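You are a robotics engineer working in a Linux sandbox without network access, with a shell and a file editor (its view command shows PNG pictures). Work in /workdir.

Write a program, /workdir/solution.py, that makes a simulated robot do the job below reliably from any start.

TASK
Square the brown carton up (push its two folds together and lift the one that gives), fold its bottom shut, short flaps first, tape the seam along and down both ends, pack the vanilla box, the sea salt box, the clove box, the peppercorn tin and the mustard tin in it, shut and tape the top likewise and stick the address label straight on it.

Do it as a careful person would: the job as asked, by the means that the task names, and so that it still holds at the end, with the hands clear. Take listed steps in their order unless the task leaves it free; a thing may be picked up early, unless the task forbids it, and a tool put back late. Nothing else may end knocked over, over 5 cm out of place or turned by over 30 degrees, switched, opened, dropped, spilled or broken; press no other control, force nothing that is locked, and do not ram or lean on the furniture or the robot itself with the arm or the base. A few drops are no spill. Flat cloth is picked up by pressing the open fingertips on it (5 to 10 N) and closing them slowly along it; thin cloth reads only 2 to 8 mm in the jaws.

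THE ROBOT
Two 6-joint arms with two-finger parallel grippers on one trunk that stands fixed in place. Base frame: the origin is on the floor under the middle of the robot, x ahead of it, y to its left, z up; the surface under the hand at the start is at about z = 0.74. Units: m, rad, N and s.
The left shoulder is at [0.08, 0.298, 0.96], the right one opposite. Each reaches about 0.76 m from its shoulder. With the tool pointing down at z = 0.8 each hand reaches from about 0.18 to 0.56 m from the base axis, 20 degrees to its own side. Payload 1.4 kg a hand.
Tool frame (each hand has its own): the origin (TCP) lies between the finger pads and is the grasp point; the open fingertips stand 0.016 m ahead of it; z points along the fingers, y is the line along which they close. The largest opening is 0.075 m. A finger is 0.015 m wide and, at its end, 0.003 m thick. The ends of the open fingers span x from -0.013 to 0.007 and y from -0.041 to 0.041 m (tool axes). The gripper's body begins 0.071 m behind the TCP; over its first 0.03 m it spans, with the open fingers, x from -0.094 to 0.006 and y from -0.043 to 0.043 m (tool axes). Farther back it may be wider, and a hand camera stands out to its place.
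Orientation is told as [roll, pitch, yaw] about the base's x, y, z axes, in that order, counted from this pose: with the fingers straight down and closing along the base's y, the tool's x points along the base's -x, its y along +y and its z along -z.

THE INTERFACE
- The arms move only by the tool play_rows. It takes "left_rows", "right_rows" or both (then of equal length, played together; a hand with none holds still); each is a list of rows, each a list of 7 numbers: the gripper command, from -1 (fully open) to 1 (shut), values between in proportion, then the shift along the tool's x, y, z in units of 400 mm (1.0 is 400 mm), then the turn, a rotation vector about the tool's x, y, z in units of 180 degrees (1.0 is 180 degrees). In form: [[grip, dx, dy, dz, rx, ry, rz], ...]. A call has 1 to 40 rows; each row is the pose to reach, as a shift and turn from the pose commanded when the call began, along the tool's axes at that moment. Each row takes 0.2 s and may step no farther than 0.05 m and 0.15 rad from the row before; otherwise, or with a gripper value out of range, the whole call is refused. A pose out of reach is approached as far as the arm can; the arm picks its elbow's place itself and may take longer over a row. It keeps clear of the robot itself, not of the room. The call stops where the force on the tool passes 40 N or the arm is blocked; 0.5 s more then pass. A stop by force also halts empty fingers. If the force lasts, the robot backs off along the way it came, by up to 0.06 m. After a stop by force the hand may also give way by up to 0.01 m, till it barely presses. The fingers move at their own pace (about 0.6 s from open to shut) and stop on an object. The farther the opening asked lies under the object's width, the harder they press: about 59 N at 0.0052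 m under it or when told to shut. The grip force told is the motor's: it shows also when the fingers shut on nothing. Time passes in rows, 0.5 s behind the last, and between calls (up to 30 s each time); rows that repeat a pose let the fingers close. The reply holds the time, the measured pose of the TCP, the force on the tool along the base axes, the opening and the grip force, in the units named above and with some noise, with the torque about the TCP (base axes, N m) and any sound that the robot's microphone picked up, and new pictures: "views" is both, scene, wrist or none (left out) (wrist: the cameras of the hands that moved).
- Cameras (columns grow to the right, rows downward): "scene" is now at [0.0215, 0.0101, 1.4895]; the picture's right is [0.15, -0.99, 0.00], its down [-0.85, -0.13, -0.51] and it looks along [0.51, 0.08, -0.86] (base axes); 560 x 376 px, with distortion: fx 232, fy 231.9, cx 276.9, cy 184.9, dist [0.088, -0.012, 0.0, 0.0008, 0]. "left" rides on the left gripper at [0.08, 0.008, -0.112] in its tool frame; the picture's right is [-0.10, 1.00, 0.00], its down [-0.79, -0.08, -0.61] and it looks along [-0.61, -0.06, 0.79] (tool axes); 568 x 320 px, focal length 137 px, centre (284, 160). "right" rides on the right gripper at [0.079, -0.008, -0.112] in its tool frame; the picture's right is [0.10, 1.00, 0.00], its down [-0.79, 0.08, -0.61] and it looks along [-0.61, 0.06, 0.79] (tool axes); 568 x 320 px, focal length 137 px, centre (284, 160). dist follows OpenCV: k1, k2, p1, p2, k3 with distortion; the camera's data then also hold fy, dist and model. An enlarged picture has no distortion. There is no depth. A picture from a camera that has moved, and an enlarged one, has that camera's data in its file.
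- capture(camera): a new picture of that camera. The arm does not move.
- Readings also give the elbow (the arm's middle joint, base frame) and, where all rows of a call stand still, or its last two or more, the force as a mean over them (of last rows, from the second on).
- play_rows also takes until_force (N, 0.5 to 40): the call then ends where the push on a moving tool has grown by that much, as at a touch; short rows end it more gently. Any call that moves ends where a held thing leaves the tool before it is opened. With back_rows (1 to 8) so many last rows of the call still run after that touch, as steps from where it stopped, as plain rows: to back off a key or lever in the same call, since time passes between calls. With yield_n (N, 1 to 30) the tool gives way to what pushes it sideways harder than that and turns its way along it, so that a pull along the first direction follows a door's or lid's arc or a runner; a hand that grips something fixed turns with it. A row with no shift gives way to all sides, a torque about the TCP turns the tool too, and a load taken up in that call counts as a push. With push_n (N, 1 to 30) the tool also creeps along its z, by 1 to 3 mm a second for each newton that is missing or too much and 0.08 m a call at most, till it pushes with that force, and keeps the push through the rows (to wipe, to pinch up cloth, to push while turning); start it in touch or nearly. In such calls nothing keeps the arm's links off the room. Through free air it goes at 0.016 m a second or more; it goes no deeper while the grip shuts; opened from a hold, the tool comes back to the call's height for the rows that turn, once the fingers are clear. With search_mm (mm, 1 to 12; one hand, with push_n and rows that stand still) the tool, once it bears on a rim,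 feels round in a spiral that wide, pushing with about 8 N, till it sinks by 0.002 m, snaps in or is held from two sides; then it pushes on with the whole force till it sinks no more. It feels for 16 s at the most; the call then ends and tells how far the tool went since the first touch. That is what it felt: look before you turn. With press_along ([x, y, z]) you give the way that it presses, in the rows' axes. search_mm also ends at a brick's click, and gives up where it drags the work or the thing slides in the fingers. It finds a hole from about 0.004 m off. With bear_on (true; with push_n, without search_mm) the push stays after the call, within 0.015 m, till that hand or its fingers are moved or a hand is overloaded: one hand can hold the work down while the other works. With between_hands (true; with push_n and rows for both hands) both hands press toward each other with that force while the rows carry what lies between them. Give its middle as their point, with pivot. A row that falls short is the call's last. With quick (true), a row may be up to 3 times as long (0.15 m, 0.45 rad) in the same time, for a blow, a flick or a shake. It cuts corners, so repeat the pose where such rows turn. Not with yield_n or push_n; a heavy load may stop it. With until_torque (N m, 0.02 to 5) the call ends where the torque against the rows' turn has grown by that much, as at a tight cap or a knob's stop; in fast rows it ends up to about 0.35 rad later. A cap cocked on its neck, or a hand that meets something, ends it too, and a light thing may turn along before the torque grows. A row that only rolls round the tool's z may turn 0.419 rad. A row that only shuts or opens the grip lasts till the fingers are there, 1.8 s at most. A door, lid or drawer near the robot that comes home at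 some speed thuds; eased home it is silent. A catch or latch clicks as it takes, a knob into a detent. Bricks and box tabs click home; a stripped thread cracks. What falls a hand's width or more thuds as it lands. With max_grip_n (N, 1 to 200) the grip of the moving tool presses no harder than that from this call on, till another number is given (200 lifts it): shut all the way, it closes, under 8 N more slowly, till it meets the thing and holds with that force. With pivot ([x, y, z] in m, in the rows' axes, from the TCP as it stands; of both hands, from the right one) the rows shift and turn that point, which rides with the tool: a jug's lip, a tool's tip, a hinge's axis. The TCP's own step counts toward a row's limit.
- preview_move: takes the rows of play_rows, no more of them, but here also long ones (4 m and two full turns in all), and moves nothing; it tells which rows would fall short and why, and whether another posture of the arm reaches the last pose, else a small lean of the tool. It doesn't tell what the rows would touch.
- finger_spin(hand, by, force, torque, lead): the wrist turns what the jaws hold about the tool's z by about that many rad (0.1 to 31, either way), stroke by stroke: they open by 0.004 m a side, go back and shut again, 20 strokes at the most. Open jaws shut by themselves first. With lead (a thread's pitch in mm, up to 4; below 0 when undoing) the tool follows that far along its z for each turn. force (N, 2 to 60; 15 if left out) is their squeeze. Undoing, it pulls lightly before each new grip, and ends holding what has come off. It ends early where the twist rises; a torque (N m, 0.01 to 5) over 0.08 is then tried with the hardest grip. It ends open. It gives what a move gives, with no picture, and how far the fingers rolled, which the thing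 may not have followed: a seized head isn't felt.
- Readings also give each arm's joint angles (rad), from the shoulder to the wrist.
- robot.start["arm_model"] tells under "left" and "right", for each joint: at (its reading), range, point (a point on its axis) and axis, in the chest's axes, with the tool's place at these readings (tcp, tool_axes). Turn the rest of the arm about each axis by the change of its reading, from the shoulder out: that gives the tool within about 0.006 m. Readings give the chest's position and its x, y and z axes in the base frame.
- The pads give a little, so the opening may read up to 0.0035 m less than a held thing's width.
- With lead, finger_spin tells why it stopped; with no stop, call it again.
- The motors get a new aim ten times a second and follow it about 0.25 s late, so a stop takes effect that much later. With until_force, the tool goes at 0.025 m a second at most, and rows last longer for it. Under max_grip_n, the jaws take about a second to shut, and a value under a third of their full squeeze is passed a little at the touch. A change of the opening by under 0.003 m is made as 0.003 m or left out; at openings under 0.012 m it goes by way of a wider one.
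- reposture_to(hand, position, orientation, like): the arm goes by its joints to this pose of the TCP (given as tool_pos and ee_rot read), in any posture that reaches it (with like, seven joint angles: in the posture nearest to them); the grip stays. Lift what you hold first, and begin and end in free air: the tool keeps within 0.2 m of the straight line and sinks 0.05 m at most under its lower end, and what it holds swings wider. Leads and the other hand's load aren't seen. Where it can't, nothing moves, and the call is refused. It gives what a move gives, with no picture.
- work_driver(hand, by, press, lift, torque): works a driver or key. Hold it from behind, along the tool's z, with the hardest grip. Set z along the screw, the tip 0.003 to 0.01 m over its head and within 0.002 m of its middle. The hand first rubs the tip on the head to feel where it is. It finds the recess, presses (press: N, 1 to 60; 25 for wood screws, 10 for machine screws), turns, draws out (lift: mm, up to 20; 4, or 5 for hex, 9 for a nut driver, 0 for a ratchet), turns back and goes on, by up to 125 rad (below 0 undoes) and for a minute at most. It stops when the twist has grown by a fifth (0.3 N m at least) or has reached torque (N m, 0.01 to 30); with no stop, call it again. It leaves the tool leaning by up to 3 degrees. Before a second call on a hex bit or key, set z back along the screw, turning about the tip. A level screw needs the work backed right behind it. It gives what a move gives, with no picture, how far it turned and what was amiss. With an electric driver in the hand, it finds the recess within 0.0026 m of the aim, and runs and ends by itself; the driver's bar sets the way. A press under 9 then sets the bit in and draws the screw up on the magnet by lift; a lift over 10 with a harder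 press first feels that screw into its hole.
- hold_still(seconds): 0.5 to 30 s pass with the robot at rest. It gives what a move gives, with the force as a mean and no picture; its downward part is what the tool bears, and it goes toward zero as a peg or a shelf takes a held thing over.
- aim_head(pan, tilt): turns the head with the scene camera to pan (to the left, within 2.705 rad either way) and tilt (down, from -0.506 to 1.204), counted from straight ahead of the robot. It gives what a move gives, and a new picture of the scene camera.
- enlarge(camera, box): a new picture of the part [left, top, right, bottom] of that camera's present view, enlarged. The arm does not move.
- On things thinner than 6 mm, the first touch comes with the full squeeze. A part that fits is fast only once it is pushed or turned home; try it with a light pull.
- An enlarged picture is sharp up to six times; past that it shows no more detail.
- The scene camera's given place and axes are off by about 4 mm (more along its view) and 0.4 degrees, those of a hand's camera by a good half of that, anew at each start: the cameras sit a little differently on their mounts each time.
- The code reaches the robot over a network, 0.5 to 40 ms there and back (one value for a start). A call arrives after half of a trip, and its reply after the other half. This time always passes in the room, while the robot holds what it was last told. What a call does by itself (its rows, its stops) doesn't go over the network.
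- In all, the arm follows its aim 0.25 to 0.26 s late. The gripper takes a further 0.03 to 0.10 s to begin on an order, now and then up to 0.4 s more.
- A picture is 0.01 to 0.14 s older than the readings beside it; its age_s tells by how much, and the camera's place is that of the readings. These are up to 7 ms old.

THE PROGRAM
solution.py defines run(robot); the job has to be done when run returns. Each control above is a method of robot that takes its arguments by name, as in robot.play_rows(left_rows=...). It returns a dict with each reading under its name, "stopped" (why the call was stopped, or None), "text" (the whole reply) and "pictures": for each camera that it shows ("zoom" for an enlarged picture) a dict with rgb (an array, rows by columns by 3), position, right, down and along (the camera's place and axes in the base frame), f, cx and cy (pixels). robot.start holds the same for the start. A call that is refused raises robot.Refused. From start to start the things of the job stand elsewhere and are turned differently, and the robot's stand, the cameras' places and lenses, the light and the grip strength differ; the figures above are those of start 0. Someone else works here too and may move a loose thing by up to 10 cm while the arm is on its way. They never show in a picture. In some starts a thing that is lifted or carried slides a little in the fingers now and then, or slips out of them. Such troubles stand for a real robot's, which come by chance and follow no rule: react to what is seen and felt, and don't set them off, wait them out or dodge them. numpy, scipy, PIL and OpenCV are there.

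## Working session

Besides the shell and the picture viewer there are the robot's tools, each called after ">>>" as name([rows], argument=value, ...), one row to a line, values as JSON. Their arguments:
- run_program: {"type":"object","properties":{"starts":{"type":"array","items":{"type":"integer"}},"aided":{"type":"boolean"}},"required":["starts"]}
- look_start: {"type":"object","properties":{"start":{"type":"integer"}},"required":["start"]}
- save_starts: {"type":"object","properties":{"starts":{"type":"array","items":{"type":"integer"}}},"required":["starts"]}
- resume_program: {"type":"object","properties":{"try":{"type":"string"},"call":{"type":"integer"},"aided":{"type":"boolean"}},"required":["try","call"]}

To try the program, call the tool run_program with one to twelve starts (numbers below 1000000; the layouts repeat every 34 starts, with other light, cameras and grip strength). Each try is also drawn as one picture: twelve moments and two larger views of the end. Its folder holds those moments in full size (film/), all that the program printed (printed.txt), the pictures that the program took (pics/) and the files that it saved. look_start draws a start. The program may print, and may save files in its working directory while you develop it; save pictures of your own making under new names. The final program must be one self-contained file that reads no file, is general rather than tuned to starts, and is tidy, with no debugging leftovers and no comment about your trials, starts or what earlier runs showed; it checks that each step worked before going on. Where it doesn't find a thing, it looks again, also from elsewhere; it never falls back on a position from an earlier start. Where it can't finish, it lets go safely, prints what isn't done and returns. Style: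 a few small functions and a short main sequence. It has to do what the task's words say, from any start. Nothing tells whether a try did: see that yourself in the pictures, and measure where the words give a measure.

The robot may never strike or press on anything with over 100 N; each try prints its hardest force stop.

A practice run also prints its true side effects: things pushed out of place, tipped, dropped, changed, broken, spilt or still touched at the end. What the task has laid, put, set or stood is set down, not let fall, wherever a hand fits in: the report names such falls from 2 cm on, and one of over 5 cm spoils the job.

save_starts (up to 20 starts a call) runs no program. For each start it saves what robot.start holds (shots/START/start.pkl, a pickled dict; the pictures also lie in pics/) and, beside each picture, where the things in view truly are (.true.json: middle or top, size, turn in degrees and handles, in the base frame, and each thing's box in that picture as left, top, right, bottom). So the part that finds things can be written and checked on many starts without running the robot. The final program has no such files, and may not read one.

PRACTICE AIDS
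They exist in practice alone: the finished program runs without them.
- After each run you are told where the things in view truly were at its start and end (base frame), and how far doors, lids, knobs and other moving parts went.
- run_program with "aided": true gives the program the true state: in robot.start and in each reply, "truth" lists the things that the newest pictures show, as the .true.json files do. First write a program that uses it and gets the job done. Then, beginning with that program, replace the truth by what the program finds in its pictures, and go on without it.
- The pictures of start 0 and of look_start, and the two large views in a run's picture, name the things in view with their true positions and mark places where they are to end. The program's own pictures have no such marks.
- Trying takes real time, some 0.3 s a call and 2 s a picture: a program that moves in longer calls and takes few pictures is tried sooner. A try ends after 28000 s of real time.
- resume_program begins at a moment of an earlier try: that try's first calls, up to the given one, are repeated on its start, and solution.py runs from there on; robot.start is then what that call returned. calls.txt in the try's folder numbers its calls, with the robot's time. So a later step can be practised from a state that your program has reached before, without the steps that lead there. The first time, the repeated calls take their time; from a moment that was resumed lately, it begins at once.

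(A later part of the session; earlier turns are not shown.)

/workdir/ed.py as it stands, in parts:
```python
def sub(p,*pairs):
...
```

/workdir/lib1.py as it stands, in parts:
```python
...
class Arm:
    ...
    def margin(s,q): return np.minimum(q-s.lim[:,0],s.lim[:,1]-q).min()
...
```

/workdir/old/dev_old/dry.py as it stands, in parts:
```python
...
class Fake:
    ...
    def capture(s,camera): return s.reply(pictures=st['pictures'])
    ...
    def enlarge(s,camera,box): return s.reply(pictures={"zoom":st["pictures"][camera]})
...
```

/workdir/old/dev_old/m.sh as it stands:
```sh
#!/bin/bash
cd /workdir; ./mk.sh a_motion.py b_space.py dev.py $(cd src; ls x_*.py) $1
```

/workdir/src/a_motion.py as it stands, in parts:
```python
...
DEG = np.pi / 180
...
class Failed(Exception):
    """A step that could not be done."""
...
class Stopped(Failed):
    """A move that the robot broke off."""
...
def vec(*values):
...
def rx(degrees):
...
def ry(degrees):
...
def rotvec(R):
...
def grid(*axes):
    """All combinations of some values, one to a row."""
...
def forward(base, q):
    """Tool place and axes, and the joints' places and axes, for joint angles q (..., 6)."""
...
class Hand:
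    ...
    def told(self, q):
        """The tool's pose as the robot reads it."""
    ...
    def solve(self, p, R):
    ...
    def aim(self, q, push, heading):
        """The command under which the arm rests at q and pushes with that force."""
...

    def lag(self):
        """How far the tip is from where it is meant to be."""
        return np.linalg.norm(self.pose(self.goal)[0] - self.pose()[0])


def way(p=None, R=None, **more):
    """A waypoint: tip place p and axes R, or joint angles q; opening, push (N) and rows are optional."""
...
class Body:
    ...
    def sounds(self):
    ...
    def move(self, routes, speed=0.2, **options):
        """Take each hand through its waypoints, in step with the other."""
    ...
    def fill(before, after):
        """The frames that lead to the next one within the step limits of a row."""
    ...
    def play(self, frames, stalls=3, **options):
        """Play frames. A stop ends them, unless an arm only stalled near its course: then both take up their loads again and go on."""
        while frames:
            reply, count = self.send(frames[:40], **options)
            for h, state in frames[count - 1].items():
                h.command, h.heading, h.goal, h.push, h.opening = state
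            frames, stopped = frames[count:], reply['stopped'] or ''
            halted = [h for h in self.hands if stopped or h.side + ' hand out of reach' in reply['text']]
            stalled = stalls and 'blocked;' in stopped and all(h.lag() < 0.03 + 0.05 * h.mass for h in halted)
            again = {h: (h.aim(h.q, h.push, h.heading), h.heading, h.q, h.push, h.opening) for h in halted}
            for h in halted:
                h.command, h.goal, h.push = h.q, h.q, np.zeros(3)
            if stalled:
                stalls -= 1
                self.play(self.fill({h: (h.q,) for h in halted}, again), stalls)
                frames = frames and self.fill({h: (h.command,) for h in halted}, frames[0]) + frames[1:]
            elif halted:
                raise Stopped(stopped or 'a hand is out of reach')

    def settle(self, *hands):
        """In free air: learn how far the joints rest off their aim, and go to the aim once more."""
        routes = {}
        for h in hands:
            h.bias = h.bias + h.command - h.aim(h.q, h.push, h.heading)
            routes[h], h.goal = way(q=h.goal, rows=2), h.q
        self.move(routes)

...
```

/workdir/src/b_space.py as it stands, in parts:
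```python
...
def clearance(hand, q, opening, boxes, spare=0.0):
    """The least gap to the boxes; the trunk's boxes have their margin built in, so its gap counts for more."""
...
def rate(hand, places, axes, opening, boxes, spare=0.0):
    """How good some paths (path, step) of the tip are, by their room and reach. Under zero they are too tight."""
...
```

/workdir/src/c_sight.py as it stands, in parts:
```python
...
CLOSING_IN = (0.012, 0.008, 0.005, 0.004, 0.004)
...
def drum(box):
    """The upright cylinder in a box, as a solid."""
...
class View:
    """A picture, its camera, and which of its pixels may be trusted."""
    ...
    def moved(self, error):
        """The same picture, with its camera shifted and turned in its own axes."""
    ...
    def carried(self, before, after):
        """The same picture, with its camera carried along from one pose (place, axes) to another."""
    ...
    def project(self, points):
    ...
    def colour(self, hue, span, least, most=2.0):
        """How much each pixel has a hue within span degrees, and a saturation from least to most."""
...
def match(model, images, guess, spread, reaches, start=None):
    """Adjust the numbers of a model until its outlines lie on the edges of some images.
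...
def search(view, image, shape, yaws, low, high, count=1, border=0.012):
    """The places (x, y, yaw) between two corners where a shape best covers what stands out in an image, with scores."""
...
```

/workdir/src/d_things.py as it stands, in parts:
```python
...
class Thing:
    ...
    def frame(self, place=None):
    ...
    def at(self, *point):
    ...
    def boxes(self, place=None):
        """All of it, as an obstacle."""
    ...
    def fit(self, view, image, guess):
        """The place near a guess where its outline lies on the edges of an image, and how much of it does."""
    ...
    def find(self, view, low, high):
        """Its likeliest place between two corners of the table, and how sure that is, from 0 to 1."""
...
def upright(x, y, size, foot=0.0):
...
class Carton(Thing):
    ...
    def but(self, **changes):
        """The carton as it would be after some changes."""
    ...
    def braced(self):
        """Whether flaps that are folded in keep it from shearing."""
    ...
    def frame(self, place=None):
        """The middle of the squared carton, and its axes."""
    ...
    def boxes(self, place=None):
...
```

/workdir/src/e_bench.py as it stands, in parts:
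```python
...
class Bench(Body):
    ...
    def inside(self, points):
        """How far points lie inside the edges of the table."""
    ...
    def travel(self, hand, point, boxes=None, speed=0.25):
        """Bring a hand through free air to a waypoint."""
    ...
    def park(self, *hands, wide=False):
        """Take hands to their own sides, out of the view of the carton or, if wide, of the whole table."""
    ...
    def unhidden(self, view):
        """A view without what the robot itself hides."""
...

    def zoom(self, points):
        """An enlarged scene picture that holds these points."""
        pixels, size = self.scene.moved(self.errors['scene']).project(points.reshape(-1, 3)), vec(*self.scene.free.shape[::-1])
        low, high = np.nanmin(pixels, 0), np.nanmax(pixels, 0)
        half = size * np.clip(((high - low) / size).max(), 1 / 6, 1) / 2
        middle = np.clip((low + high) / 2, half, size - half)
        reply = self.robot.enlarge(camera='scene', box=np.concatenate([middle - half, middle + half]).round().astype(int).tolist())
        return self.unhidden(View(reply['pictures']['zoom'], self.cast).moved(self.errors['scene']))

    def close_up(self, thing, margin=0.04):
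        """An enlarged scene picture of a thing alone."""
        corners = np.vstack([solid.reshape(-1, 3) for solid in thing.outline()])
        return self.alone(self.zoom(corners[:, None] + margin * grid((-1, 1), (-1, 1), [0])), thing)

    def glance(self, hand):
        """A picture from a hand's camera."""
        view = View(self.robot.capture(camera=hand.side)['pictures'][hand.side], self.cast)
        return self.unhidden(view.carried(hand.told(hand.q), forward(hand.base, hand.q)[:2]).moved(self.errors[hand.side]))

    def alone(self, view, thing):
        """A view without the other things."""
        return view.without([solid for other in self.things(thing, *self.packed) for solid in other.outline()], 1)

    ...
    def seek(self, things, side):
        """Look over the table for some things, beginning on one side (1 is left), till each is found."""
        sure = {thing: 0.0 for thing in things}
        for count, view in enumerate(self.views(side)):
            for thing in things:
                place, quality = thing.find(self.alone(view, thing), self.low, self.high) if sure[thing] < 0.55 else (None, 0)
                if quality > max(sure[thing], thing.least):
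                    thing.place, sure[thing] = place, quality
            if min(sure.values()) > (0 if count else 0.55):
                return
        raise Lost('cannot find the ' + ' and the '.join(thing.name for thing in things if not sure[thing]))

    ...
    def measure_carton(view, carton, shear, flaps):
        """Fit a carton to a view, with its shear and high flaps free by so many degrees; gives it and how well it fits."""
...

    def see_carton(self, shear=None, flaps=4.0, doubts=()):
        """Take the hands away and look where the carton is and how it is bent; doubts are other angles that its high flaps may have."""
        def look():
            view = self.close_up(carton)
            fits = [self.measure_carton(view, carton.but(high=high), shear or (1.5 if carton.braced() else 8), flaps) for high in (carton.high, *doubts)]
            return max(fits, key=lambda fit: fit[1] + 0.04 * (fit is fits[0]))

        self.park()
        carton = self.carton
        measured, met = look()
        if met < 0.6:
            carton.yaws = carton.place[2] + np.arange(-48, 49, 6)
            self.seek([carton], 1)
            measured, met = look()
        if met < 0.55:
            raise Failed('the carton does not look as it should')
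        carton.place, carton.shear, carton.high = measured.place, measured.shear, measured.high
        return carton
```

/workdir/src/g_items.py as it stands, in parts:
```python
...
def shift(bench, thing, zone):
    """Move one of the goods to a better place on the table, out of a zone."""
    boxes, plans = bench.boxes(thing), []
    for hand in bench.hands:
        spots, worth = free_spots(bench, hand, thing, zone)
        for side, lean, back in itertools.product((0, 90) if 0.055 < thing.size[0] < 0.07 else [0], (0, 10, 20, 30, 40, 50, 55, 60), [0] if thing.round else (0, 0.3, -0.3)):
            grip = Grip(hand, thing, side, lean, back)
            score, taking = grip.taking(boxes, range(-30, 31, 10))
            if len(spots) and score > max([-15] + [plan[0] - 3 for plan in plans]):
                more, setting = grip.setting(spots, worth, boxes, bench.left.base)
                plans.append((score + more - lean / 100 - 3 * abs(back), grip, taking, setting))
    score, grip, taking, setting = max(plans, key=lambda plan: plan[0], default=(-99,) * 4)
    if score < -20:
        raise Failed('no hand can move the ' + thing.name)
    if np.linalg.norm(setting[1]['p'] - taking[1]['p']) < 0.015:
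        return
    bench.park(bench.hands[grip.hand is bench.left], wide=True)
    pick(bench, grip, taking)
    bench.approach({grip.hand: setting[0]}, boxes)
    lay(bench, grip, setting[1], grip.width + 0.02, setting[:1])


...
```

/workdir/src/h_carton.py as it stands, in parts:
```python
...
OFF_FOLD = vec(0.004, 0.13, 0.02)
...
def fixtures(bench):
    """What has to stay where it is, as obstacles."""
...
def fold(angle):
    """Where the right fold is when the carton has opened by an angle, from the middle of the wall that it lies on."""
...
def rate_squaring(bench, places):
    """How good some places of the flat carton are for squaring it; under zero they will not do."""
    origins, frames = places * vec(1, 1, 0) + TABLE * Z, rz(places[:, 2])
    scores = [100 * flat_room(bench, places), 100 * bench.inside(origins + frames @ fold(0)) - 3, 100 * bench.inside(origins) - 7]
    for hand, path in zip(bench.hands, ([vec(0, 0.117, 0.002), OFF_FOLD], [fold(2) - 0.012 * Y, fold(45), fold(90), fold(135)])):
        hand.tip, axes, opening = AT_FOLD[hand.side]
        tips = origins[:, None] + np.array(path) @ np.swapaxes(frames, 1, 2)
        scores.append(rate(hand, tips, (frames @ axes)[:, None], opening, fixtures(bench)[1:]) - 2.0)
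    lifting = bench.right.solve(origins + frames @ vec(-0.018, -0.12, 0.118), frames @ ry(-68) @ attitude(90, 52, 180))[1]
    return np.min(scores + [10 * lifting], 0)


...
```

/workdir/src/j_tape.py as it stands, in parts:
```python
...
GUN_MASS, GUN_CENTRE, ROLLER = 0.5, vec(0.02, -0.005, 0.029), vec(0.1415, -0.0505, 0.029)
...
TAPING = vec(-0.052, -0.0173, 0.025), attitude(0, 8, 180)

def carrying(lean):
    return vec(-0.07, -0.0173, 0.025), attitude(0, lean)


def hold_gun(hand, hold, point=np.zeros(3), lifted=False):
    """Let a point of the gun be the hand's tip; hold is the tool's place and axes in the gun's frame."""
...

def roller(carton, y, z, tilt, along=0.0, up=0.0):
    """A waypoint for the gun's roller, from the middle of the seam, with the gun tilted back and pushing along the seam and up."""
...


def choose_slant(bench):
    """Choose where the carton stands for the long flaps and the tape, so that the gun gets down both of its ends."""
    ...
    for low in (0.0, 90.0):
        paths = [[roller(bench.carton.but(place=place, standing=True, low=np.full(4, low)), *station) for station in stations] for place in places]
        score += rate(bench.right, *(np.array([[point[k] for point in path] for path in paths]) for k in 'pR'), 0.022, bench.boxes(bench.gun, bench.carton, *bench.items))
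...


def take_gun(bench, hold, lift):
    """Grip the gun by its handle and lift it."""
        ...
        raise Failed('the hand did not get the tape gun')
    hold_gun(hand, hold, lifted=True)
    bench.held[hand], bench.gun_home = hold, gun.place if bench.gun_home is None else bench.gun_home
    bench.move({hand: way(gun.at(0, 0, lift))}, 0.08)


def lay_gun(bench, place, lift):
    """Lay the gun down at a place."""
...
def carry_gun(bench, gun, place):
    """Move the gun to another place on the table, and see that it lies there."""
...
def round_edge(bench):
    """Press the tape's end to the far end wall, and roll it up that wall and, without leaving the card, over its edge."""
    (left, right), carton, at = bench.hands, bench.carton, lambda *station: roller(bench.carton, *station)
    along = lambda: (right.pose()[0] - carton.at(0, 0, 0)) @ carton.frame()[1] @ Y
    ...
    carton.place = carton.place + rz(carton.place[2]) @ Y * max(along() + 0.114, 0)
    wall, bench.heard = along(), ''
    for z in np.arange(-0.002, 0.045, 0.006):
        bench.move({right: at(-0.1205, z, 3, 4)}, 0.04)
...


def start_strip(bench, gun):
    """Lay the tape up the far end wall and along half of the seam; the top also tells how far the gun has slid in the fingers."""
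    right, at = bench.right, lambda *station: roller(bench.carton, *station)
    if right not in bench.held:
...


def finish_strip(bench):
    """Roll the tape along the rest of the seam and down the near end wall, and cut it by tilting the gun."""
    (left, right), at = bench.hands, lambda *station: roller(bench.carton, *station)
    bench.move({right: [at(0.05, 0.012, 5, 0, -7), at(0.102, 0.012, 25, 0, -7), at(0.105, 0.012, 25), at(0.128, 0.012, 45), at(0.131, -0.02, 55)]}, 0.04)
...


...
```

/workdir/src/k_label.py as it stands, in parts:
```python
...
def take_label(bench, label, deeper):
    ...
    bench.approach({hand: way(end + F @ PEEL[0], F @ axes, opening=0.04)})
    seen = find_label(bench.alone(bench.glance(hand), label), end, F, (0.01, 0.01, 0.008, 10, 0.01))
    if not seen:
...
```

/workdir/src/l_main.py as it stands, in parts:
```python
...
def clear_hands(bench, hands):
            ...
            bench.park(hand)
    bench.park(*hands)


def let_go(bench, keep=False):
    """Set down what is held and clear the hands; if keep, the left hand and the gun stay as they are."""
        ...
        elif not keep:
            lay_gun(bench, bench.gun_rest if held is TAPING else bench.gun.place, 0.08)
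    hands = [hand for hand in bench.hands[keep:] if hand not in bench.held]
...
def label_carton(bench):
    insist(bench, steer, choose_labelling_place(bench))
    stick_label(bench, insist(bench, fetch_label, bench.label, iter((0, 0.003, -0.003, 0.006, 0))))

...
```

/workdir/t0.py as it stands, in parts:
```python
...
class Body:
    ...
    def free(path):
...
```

```bash
cd /workdir && cat > e1.py <<'E'
from ed import sub
sub('a_motion.py',
 ("""    def lag(self):""", """    def reckon(self):
        \"\"\"In free air: tell from where the arm rests what its command must be.\"\"\"
        self.goal, self.command = self.q, self.aim(self.q, self.push, self.heading)

    def lag(self):"""),
 ("""re.search(r'in row (\\d+)', reply['stopped'] or '')""", """re.search(r'(?:stopped in|the arm can:) row (\\d+)', reply['text'])"""),
 (("""            halted = [h for h in self.hands if stopped or""", """    def settle("""),
  """            short = [h for h in self.hands if h.side + ' hand out of reach' in reply['text']]
            if stopped:
                stalled = stalls and 'blocked;' in stopped and all(h.lag() < 0.03 + 0.05 * h.mass for h in self.hands)
                again = {h: (h.aim(h.q, h.push, h.heading), h.heading, h.q, h.push, h.opening) for h in self.hands}
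                for h in self.hands:
                    h.command, h.goal, h.push = h.q, h.q, np.zeros(3)
                if not stalled:
                    raise Stopped(stopped)
                stalls -= 1
                self.play(self.fill({h: (h.q,) for h in self.hands}, again), stalls)
                frames = frames and self.fill({h: (h.command,) for h in self.hands}, frames[0]) + frames[1:]
            elif short:
                for h in short:
                    if not h.push.any():
                        h.reckon()
                raise Stopped('a hand is out of reach')

"""))
sub('l_main.py',
 ("""    bench.park(*hands)
""", """    bench.park(*hands)
    for hand in hands:
        hand.reckon()
"""),
 ("bench.gun_rest if held is TAPING else bench.gun.place, 0.08", "bench.gun.place, 0.08"),
 ("iter((0, 0.003, -0.003, 0.006, 0))", "iter((0, 0.004, -0.003, 0.008, 0.012))"))
sub('h_carton.py',
 ("""100 * bench.inside(origins) - 7]
    for hand, path in zip(bench.hands, ([vec(0, 0.117, 0.002), OFF_FOLD], [fold(2) - 0.012 * Y, fold(45), fold(90), fold(135)])):""",
  """100 * bench.inside(origins) - 7, 100 * places[:, 0] - 34]
    for hand, path in zip(bench.hands, ([vec(0.004, 0.117, 0.002), OFF_FOLD], [fold(2) + vec(0.004, -0.012, 0), fold(45), fold(90), fold(135)])):"""),
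 ("""        tips = origins[:, None] + np.array(path) @ np.swapaxes(frames, 1, 2)
        scores.append(rate(hand, tips, (frames @ axes)[:, None], opening, fixtures(bench)[1:]) - 2.0)
""", """        q, margin = hand.solve(origins[:, None] + np.array(path) @ np.swapaxes(frames, 1, 2), (frames @ axes)[:, None])
        scores += [6 * margin.min(1) - 0.06, 100 * clearance(hand, q, opening, fixtures(bench)[1:]).min(1) - 1.4]
"""))
sub('g_items.py',
 ("(0, 10, 20, 30, 40, 50, 55, 60), [0] if thing.round else (0, 0.3, -0.3))", "(0, 10, 20, 30, 40, 50, 55, 60, -40), (0, -0.15) if thing.round else (0, 0.3, -0.3))"),
 ("lean / 100 - 3 * abs(back)", "abs(lean) / 100 - 3 * abs(back) - thing.round * abs(back) * 10"))
sub('e_bench.py',
 (("    def zoom(self, points):", "    def close_up("), """    def enlarged(self, camera, view, points):
        \"\"\"The part of a camera's view that holds some points, enlarged.\"\"\"
        pixels, size = view.project(points.reshape(-1, 3)), vec(*view.free.shape[::-1])
        low, high = np.nanmin(pixels, 0), np.nanmax(pixels, 0)
        half = size * np.clip(((high - low) / size).max(), 1 / 6, 1) / 2
        middle = np.clip((low + high) / 2, half, size - half)
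        reply = self.robot.enlarge(camera=camera, box=np.concatenate([middle - half, middle + half]).round().astype(int).tolist())
        return View(reply['pictures']['zoom'], self.cast)

    def zoom(self, points):
        \"\"\"An enlarged scene picture that holds these points.\"\"\"
        return self.unhidden(self.enlarged('scene', self.scene.moved(self.errors['scene']), points).moved(self.errors['scene']))

"""),
 (("    def glance(self, hand):", "    def alone("), """    def glance(self, hand, points=None):
        \"\"\"A picture from a hand's camera, enlarged round some points if these are given.\"\"\"
        pose = forward(hand.base, hand.q)[:2]
        if points is None:
            view = View(self.robot.capture(camera=hand.side)['pictures'][hand.side], self.cast)
        else:
            view = self.enlarged(hand.side, self.eyes[hand.side], (points - pose[0]) @ pose[1])
        return self.unhidden(view.carried(hand.told(hand.q), pose).moved(self.errors[hand.side]))

"""),
 ("thing.find(self.alone(view, thing), self.low, self.high) if", "thing.find(self.alone(view, thing), self.low - 0.03, self.high + 0.03) if"),
 (("    def see_carton(", "        carton.place, carton.shear, carton.high = measured"), """    def see_carton(self, shear=None, flaps=4.0, doubts=()):
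        \"\"\"Take the hands away and look where the carton is and how it is bent; doubts are other angles that its high flaps may have.
        Where it is not as it was thought to be, look for it all over the table, also turned round or, if it lies, sheared.\"\"\"
        def look():
            view = self.close_up(carton)
            fits = [self.measure_carton(view, carton.but(high=high), shear or (1.5 if carton.braced() else 8), flaps) for high in (carton.high, *doubts)]
            return max(fits, key=lambda fit: fit[1] + 0.04 * (fit is fits[0]))

        self.park()
        carton, thought = self.carton, self.carton.but()
        measured, met = look()
        for turned, angle in [(0, thought.shear), (90, thought.shear)] if carton.standing else [(0, angle) for angle in (thought.shear, 178.0, 155.0, 125.0)]:
            if met < 0.6:
                carton.yaws, carton.shear = thought.place[2] - np.copysign(turned, thought.place[2] - 30) + np.arange(-48, 49, 6), angle
                with contextlib.suppress(Lost):
                    self.seek([carton], 1)
                    measured, met = max((measured, met), look(), key=lambda fit: fit[1])
        if met < 0.55:
            vars(carton).update(vars(thought))
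            raise Failed('the carton does not look as it should')
"""))
sub('k_label.py',
 ("bench.alone(bench.glance(hand), label), end, F", "bench.alone(bench.glance(hand, end + grid((-0.04, 0.13), (-0.07, 0.07), [0]) @ F.T), label), end, F"))
sub('j_tape.py',
 ("""

def carrying(lean):""", """HUB = drum(upright(0.035, 0.009, (0.07, 0.07, 0.0004), 0.0548))


def carrying(lean):"""),
 (("def roller(carton, y", "def choose_slant"), """def roller(carton, hold, y, z, tilt, along=0.0, up=0.0):
    \"\"\"A waypoint for the gun's roller, from the middle of the seam, with the gun tilted back and pushing along the seam and up.\"\"\"
    F = carton.frame()[1]
    return way(carton.at(0, y, 0.054 + z), F @ rx(-tilt) @ ry(90) @ rx(180) @ hold[1], push=F @ vec(0, along, up))


def rolling(bench):
    return lambda *station: roller(bench.carton, bench.held[bench.right], *station)


"""),
 ("low=np.full(4, low)), *station)", "low=np.full(4, low)), TAPING, *station)"),
 ("def take_gun(bench, hold, lift):", """def see_hold(bench, *spread):
    \"\"\"Correct the hold on the gun by how its hub shows to the hand's camera, and tell whether it will do for taping.
    spread is how far the gun may have slid along its axes and pivoted between the fingers.\"\"\"
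    hand, (place, axes) = bench.right, bench.held[bench.right]
    view, (p, R) = bench.glance(hand), forward(hand.base, hand.q)[:2]
    model = lambda n: [(view, [p + (HUB - place - n[:3]) @ ry(n[3]) @ axes @ R.T])]
    numbers, met = match(model, [view.colour(2, 14, 0.3).astype(np.float32)], np.zeros(4), vec(*spread), (0.025, *CLOSING_IN, 0.002))
    if met[0] > 0.6:
        place, axes = bench.held[hand] = place + numbers[:3], ry(numbers[3]) @ axes
    return met[0] > 0.6 and np.linalg.norm(place - TAPING[0]) < 0.02 and np.linalg.norm(rotvec(axes @ TAPING[1].T)) < 7 * DEG


def take_gun(bench, hold, lift):"""),
 ("""    hold_gun(hand, hold, lifted=True)
    bench.held[hand], bench.gun_home = hold, gun.place if bench.gun_home is None else bench.gun_home
""", """    hold_gun(hand, hold, lifted=True)
    bench.held[hand], bench.gun_home = hold, gun.place if bench.gun_home is None else bench.gun_home
    if hold is TAPING:
        see_hold(bench, 0.005, 0.003, 0.005, 0.01)
"""),
 ("bench.hands, bench.carton, lambda *station: roller(bench.carton, *station)", "bench.hands, bench.carton, rolling(bench)"),
 ("    wall, bench.heard = along(), ''\n", "    wall = along()\n"),
 (("    right, at = bench.right, lambda *station", "def finish_strip"), """    right, at = bench.right, rolling(bench)
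    if right not in bench.held:
        carry_gun(bench, gun, bench.gun_rest)
        take_gun(bench, TAPING, 0.12)
    hold_gun(right, bench.held[right], ROLLER, True)
    bench.travel(right, at(-0.135, 0.06, 8), bench.boxes(gun), 0.12)
    bench.move({right: [at(-0.14, 0.04, 3), way(rows=2)]}, 0.06)
    if not see_hold(bench, 0.01, 0.0005, 0.0005, 10):
        bench.move({right: at(-0.135, 0.07, 8)}, 0.06)
        lay_gun(bench, bench.gun_rest, 0.12)
        raise Failed('the tape gun has slipped in the fingers')
    hold_gun(right, bench.held[right], ROLLER, True)
    bench.move({right: [at(-0.14, 0.03, 3), way(rows=2)]}, 0.06)
    bench.settle(right)
    round_edge(bench)
    right.tip = right.tip + ((right.pose()[0] - right.pose(right.goal)[0])[2] + 0.001) * X @ bench.held[right][1]
    bench.heard = ''
    bench.move({right: [way(push=-7 * Z), at(-0.02, 0.012, 0, 0, -7)]}, 0.04)
    if 'rip' not in bench.sounds():
        bench.move({right: at(-0.02, 0.06, 0)}, 0.05)
        raise Failed('the tape did not stick')


"""),
 ("bench.hands, lambda *station: roller(bench.carton, *station)", "bench.hands, rolling(bench)"))
E
python e1.py && grep -n "def but" -A5 src/d_things.py && sed -n 102,149p src/d_things.py
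```

```text
112:    def but(self, **changes):
113-        """The carton as it would be after some changes."""
114-        other = copy.copy(self)
115-        vars(other).update(changes)
116-        return other
117-
class Carton(Thing):
    """The carton: besides its place, its shear and the angles of the flaps at its two ends.

    Its length runs along the y of its frame. It lies on a long wall, with the low flaps toward the
    robot, or stands with the high flaps up. Walls and flaps are counted far, left, near, right."""

    def __init__(self):
        super().__init__('carton', [], lambda view: view.colour(34, 14, 0.22), range(-66, 114, 6), 0.35, print_size=0.004)
        self.shear, self.low, self.high, self.standing = 178.0, np.zeros(4), np.zeros(4), False

    def but(self, **changes):
        """The carton as it would be after some changes."""
        other = copy.copy(self)
        vars(other).update(changes)
        return other

    def braced(self):
        """Whether flaps that are folded in keep it from shearing."""
        return max(self.low[1], self.high[1]) > 60

    def frame(self, place=None):
        """The middle of the squared carton, and its axes."""
        x, y, yaw = self.place if place is None else place
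        above = BOARD + WIDTH / 2 if not self.standing else HEIGHT / 2 + (0.002 if self.low.min() > 60 else FLAP)
        return vec(x, y, TABLE + above), rz(yaw)

    def boxes(self, place=None):
        centre, F = self.frame(place)
        if not self.standing:
            return carton_panels(centre, F @ rz(90) @ rx(90), self.shear, self.low, self.high)
        return carton_panels(centre - F @ Y * WIDTH / 2 * np.cos(self.shear * DEG), F @ rz(90), self.shear, self.low, self.high)

    def solids(self, place=None):
        return [prism(box) for box in self.boxes(place)]

    def outline(self):
        return self.solids()

    def flap(self, wall, angle, off, reach=0.06):
        """A point off the outer face of a high flap that is bent in by an angle, and the way into that face."""
        out, (s, c) = rz(90 * wall) @ X, (np.sin(angle * DEG), np.cos(angle * DEG))
        hinge = out * (LENGTH if wall % 2 else WIDTH) / 2 + Z * (HEIGHT / 2 - BOARD * (wall % 2))
        return self.at(*hinge + reach * (c * Z - s * out) + off * (c * out + s * Z)), self.frame()[1] @ -(c * out + s * Z)


def warmth(view):
    """Red less blue, in which brown card stands out from a grey table in any light."""
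    return view.rgb[..., 0] - view.rgb[..., 2]
```

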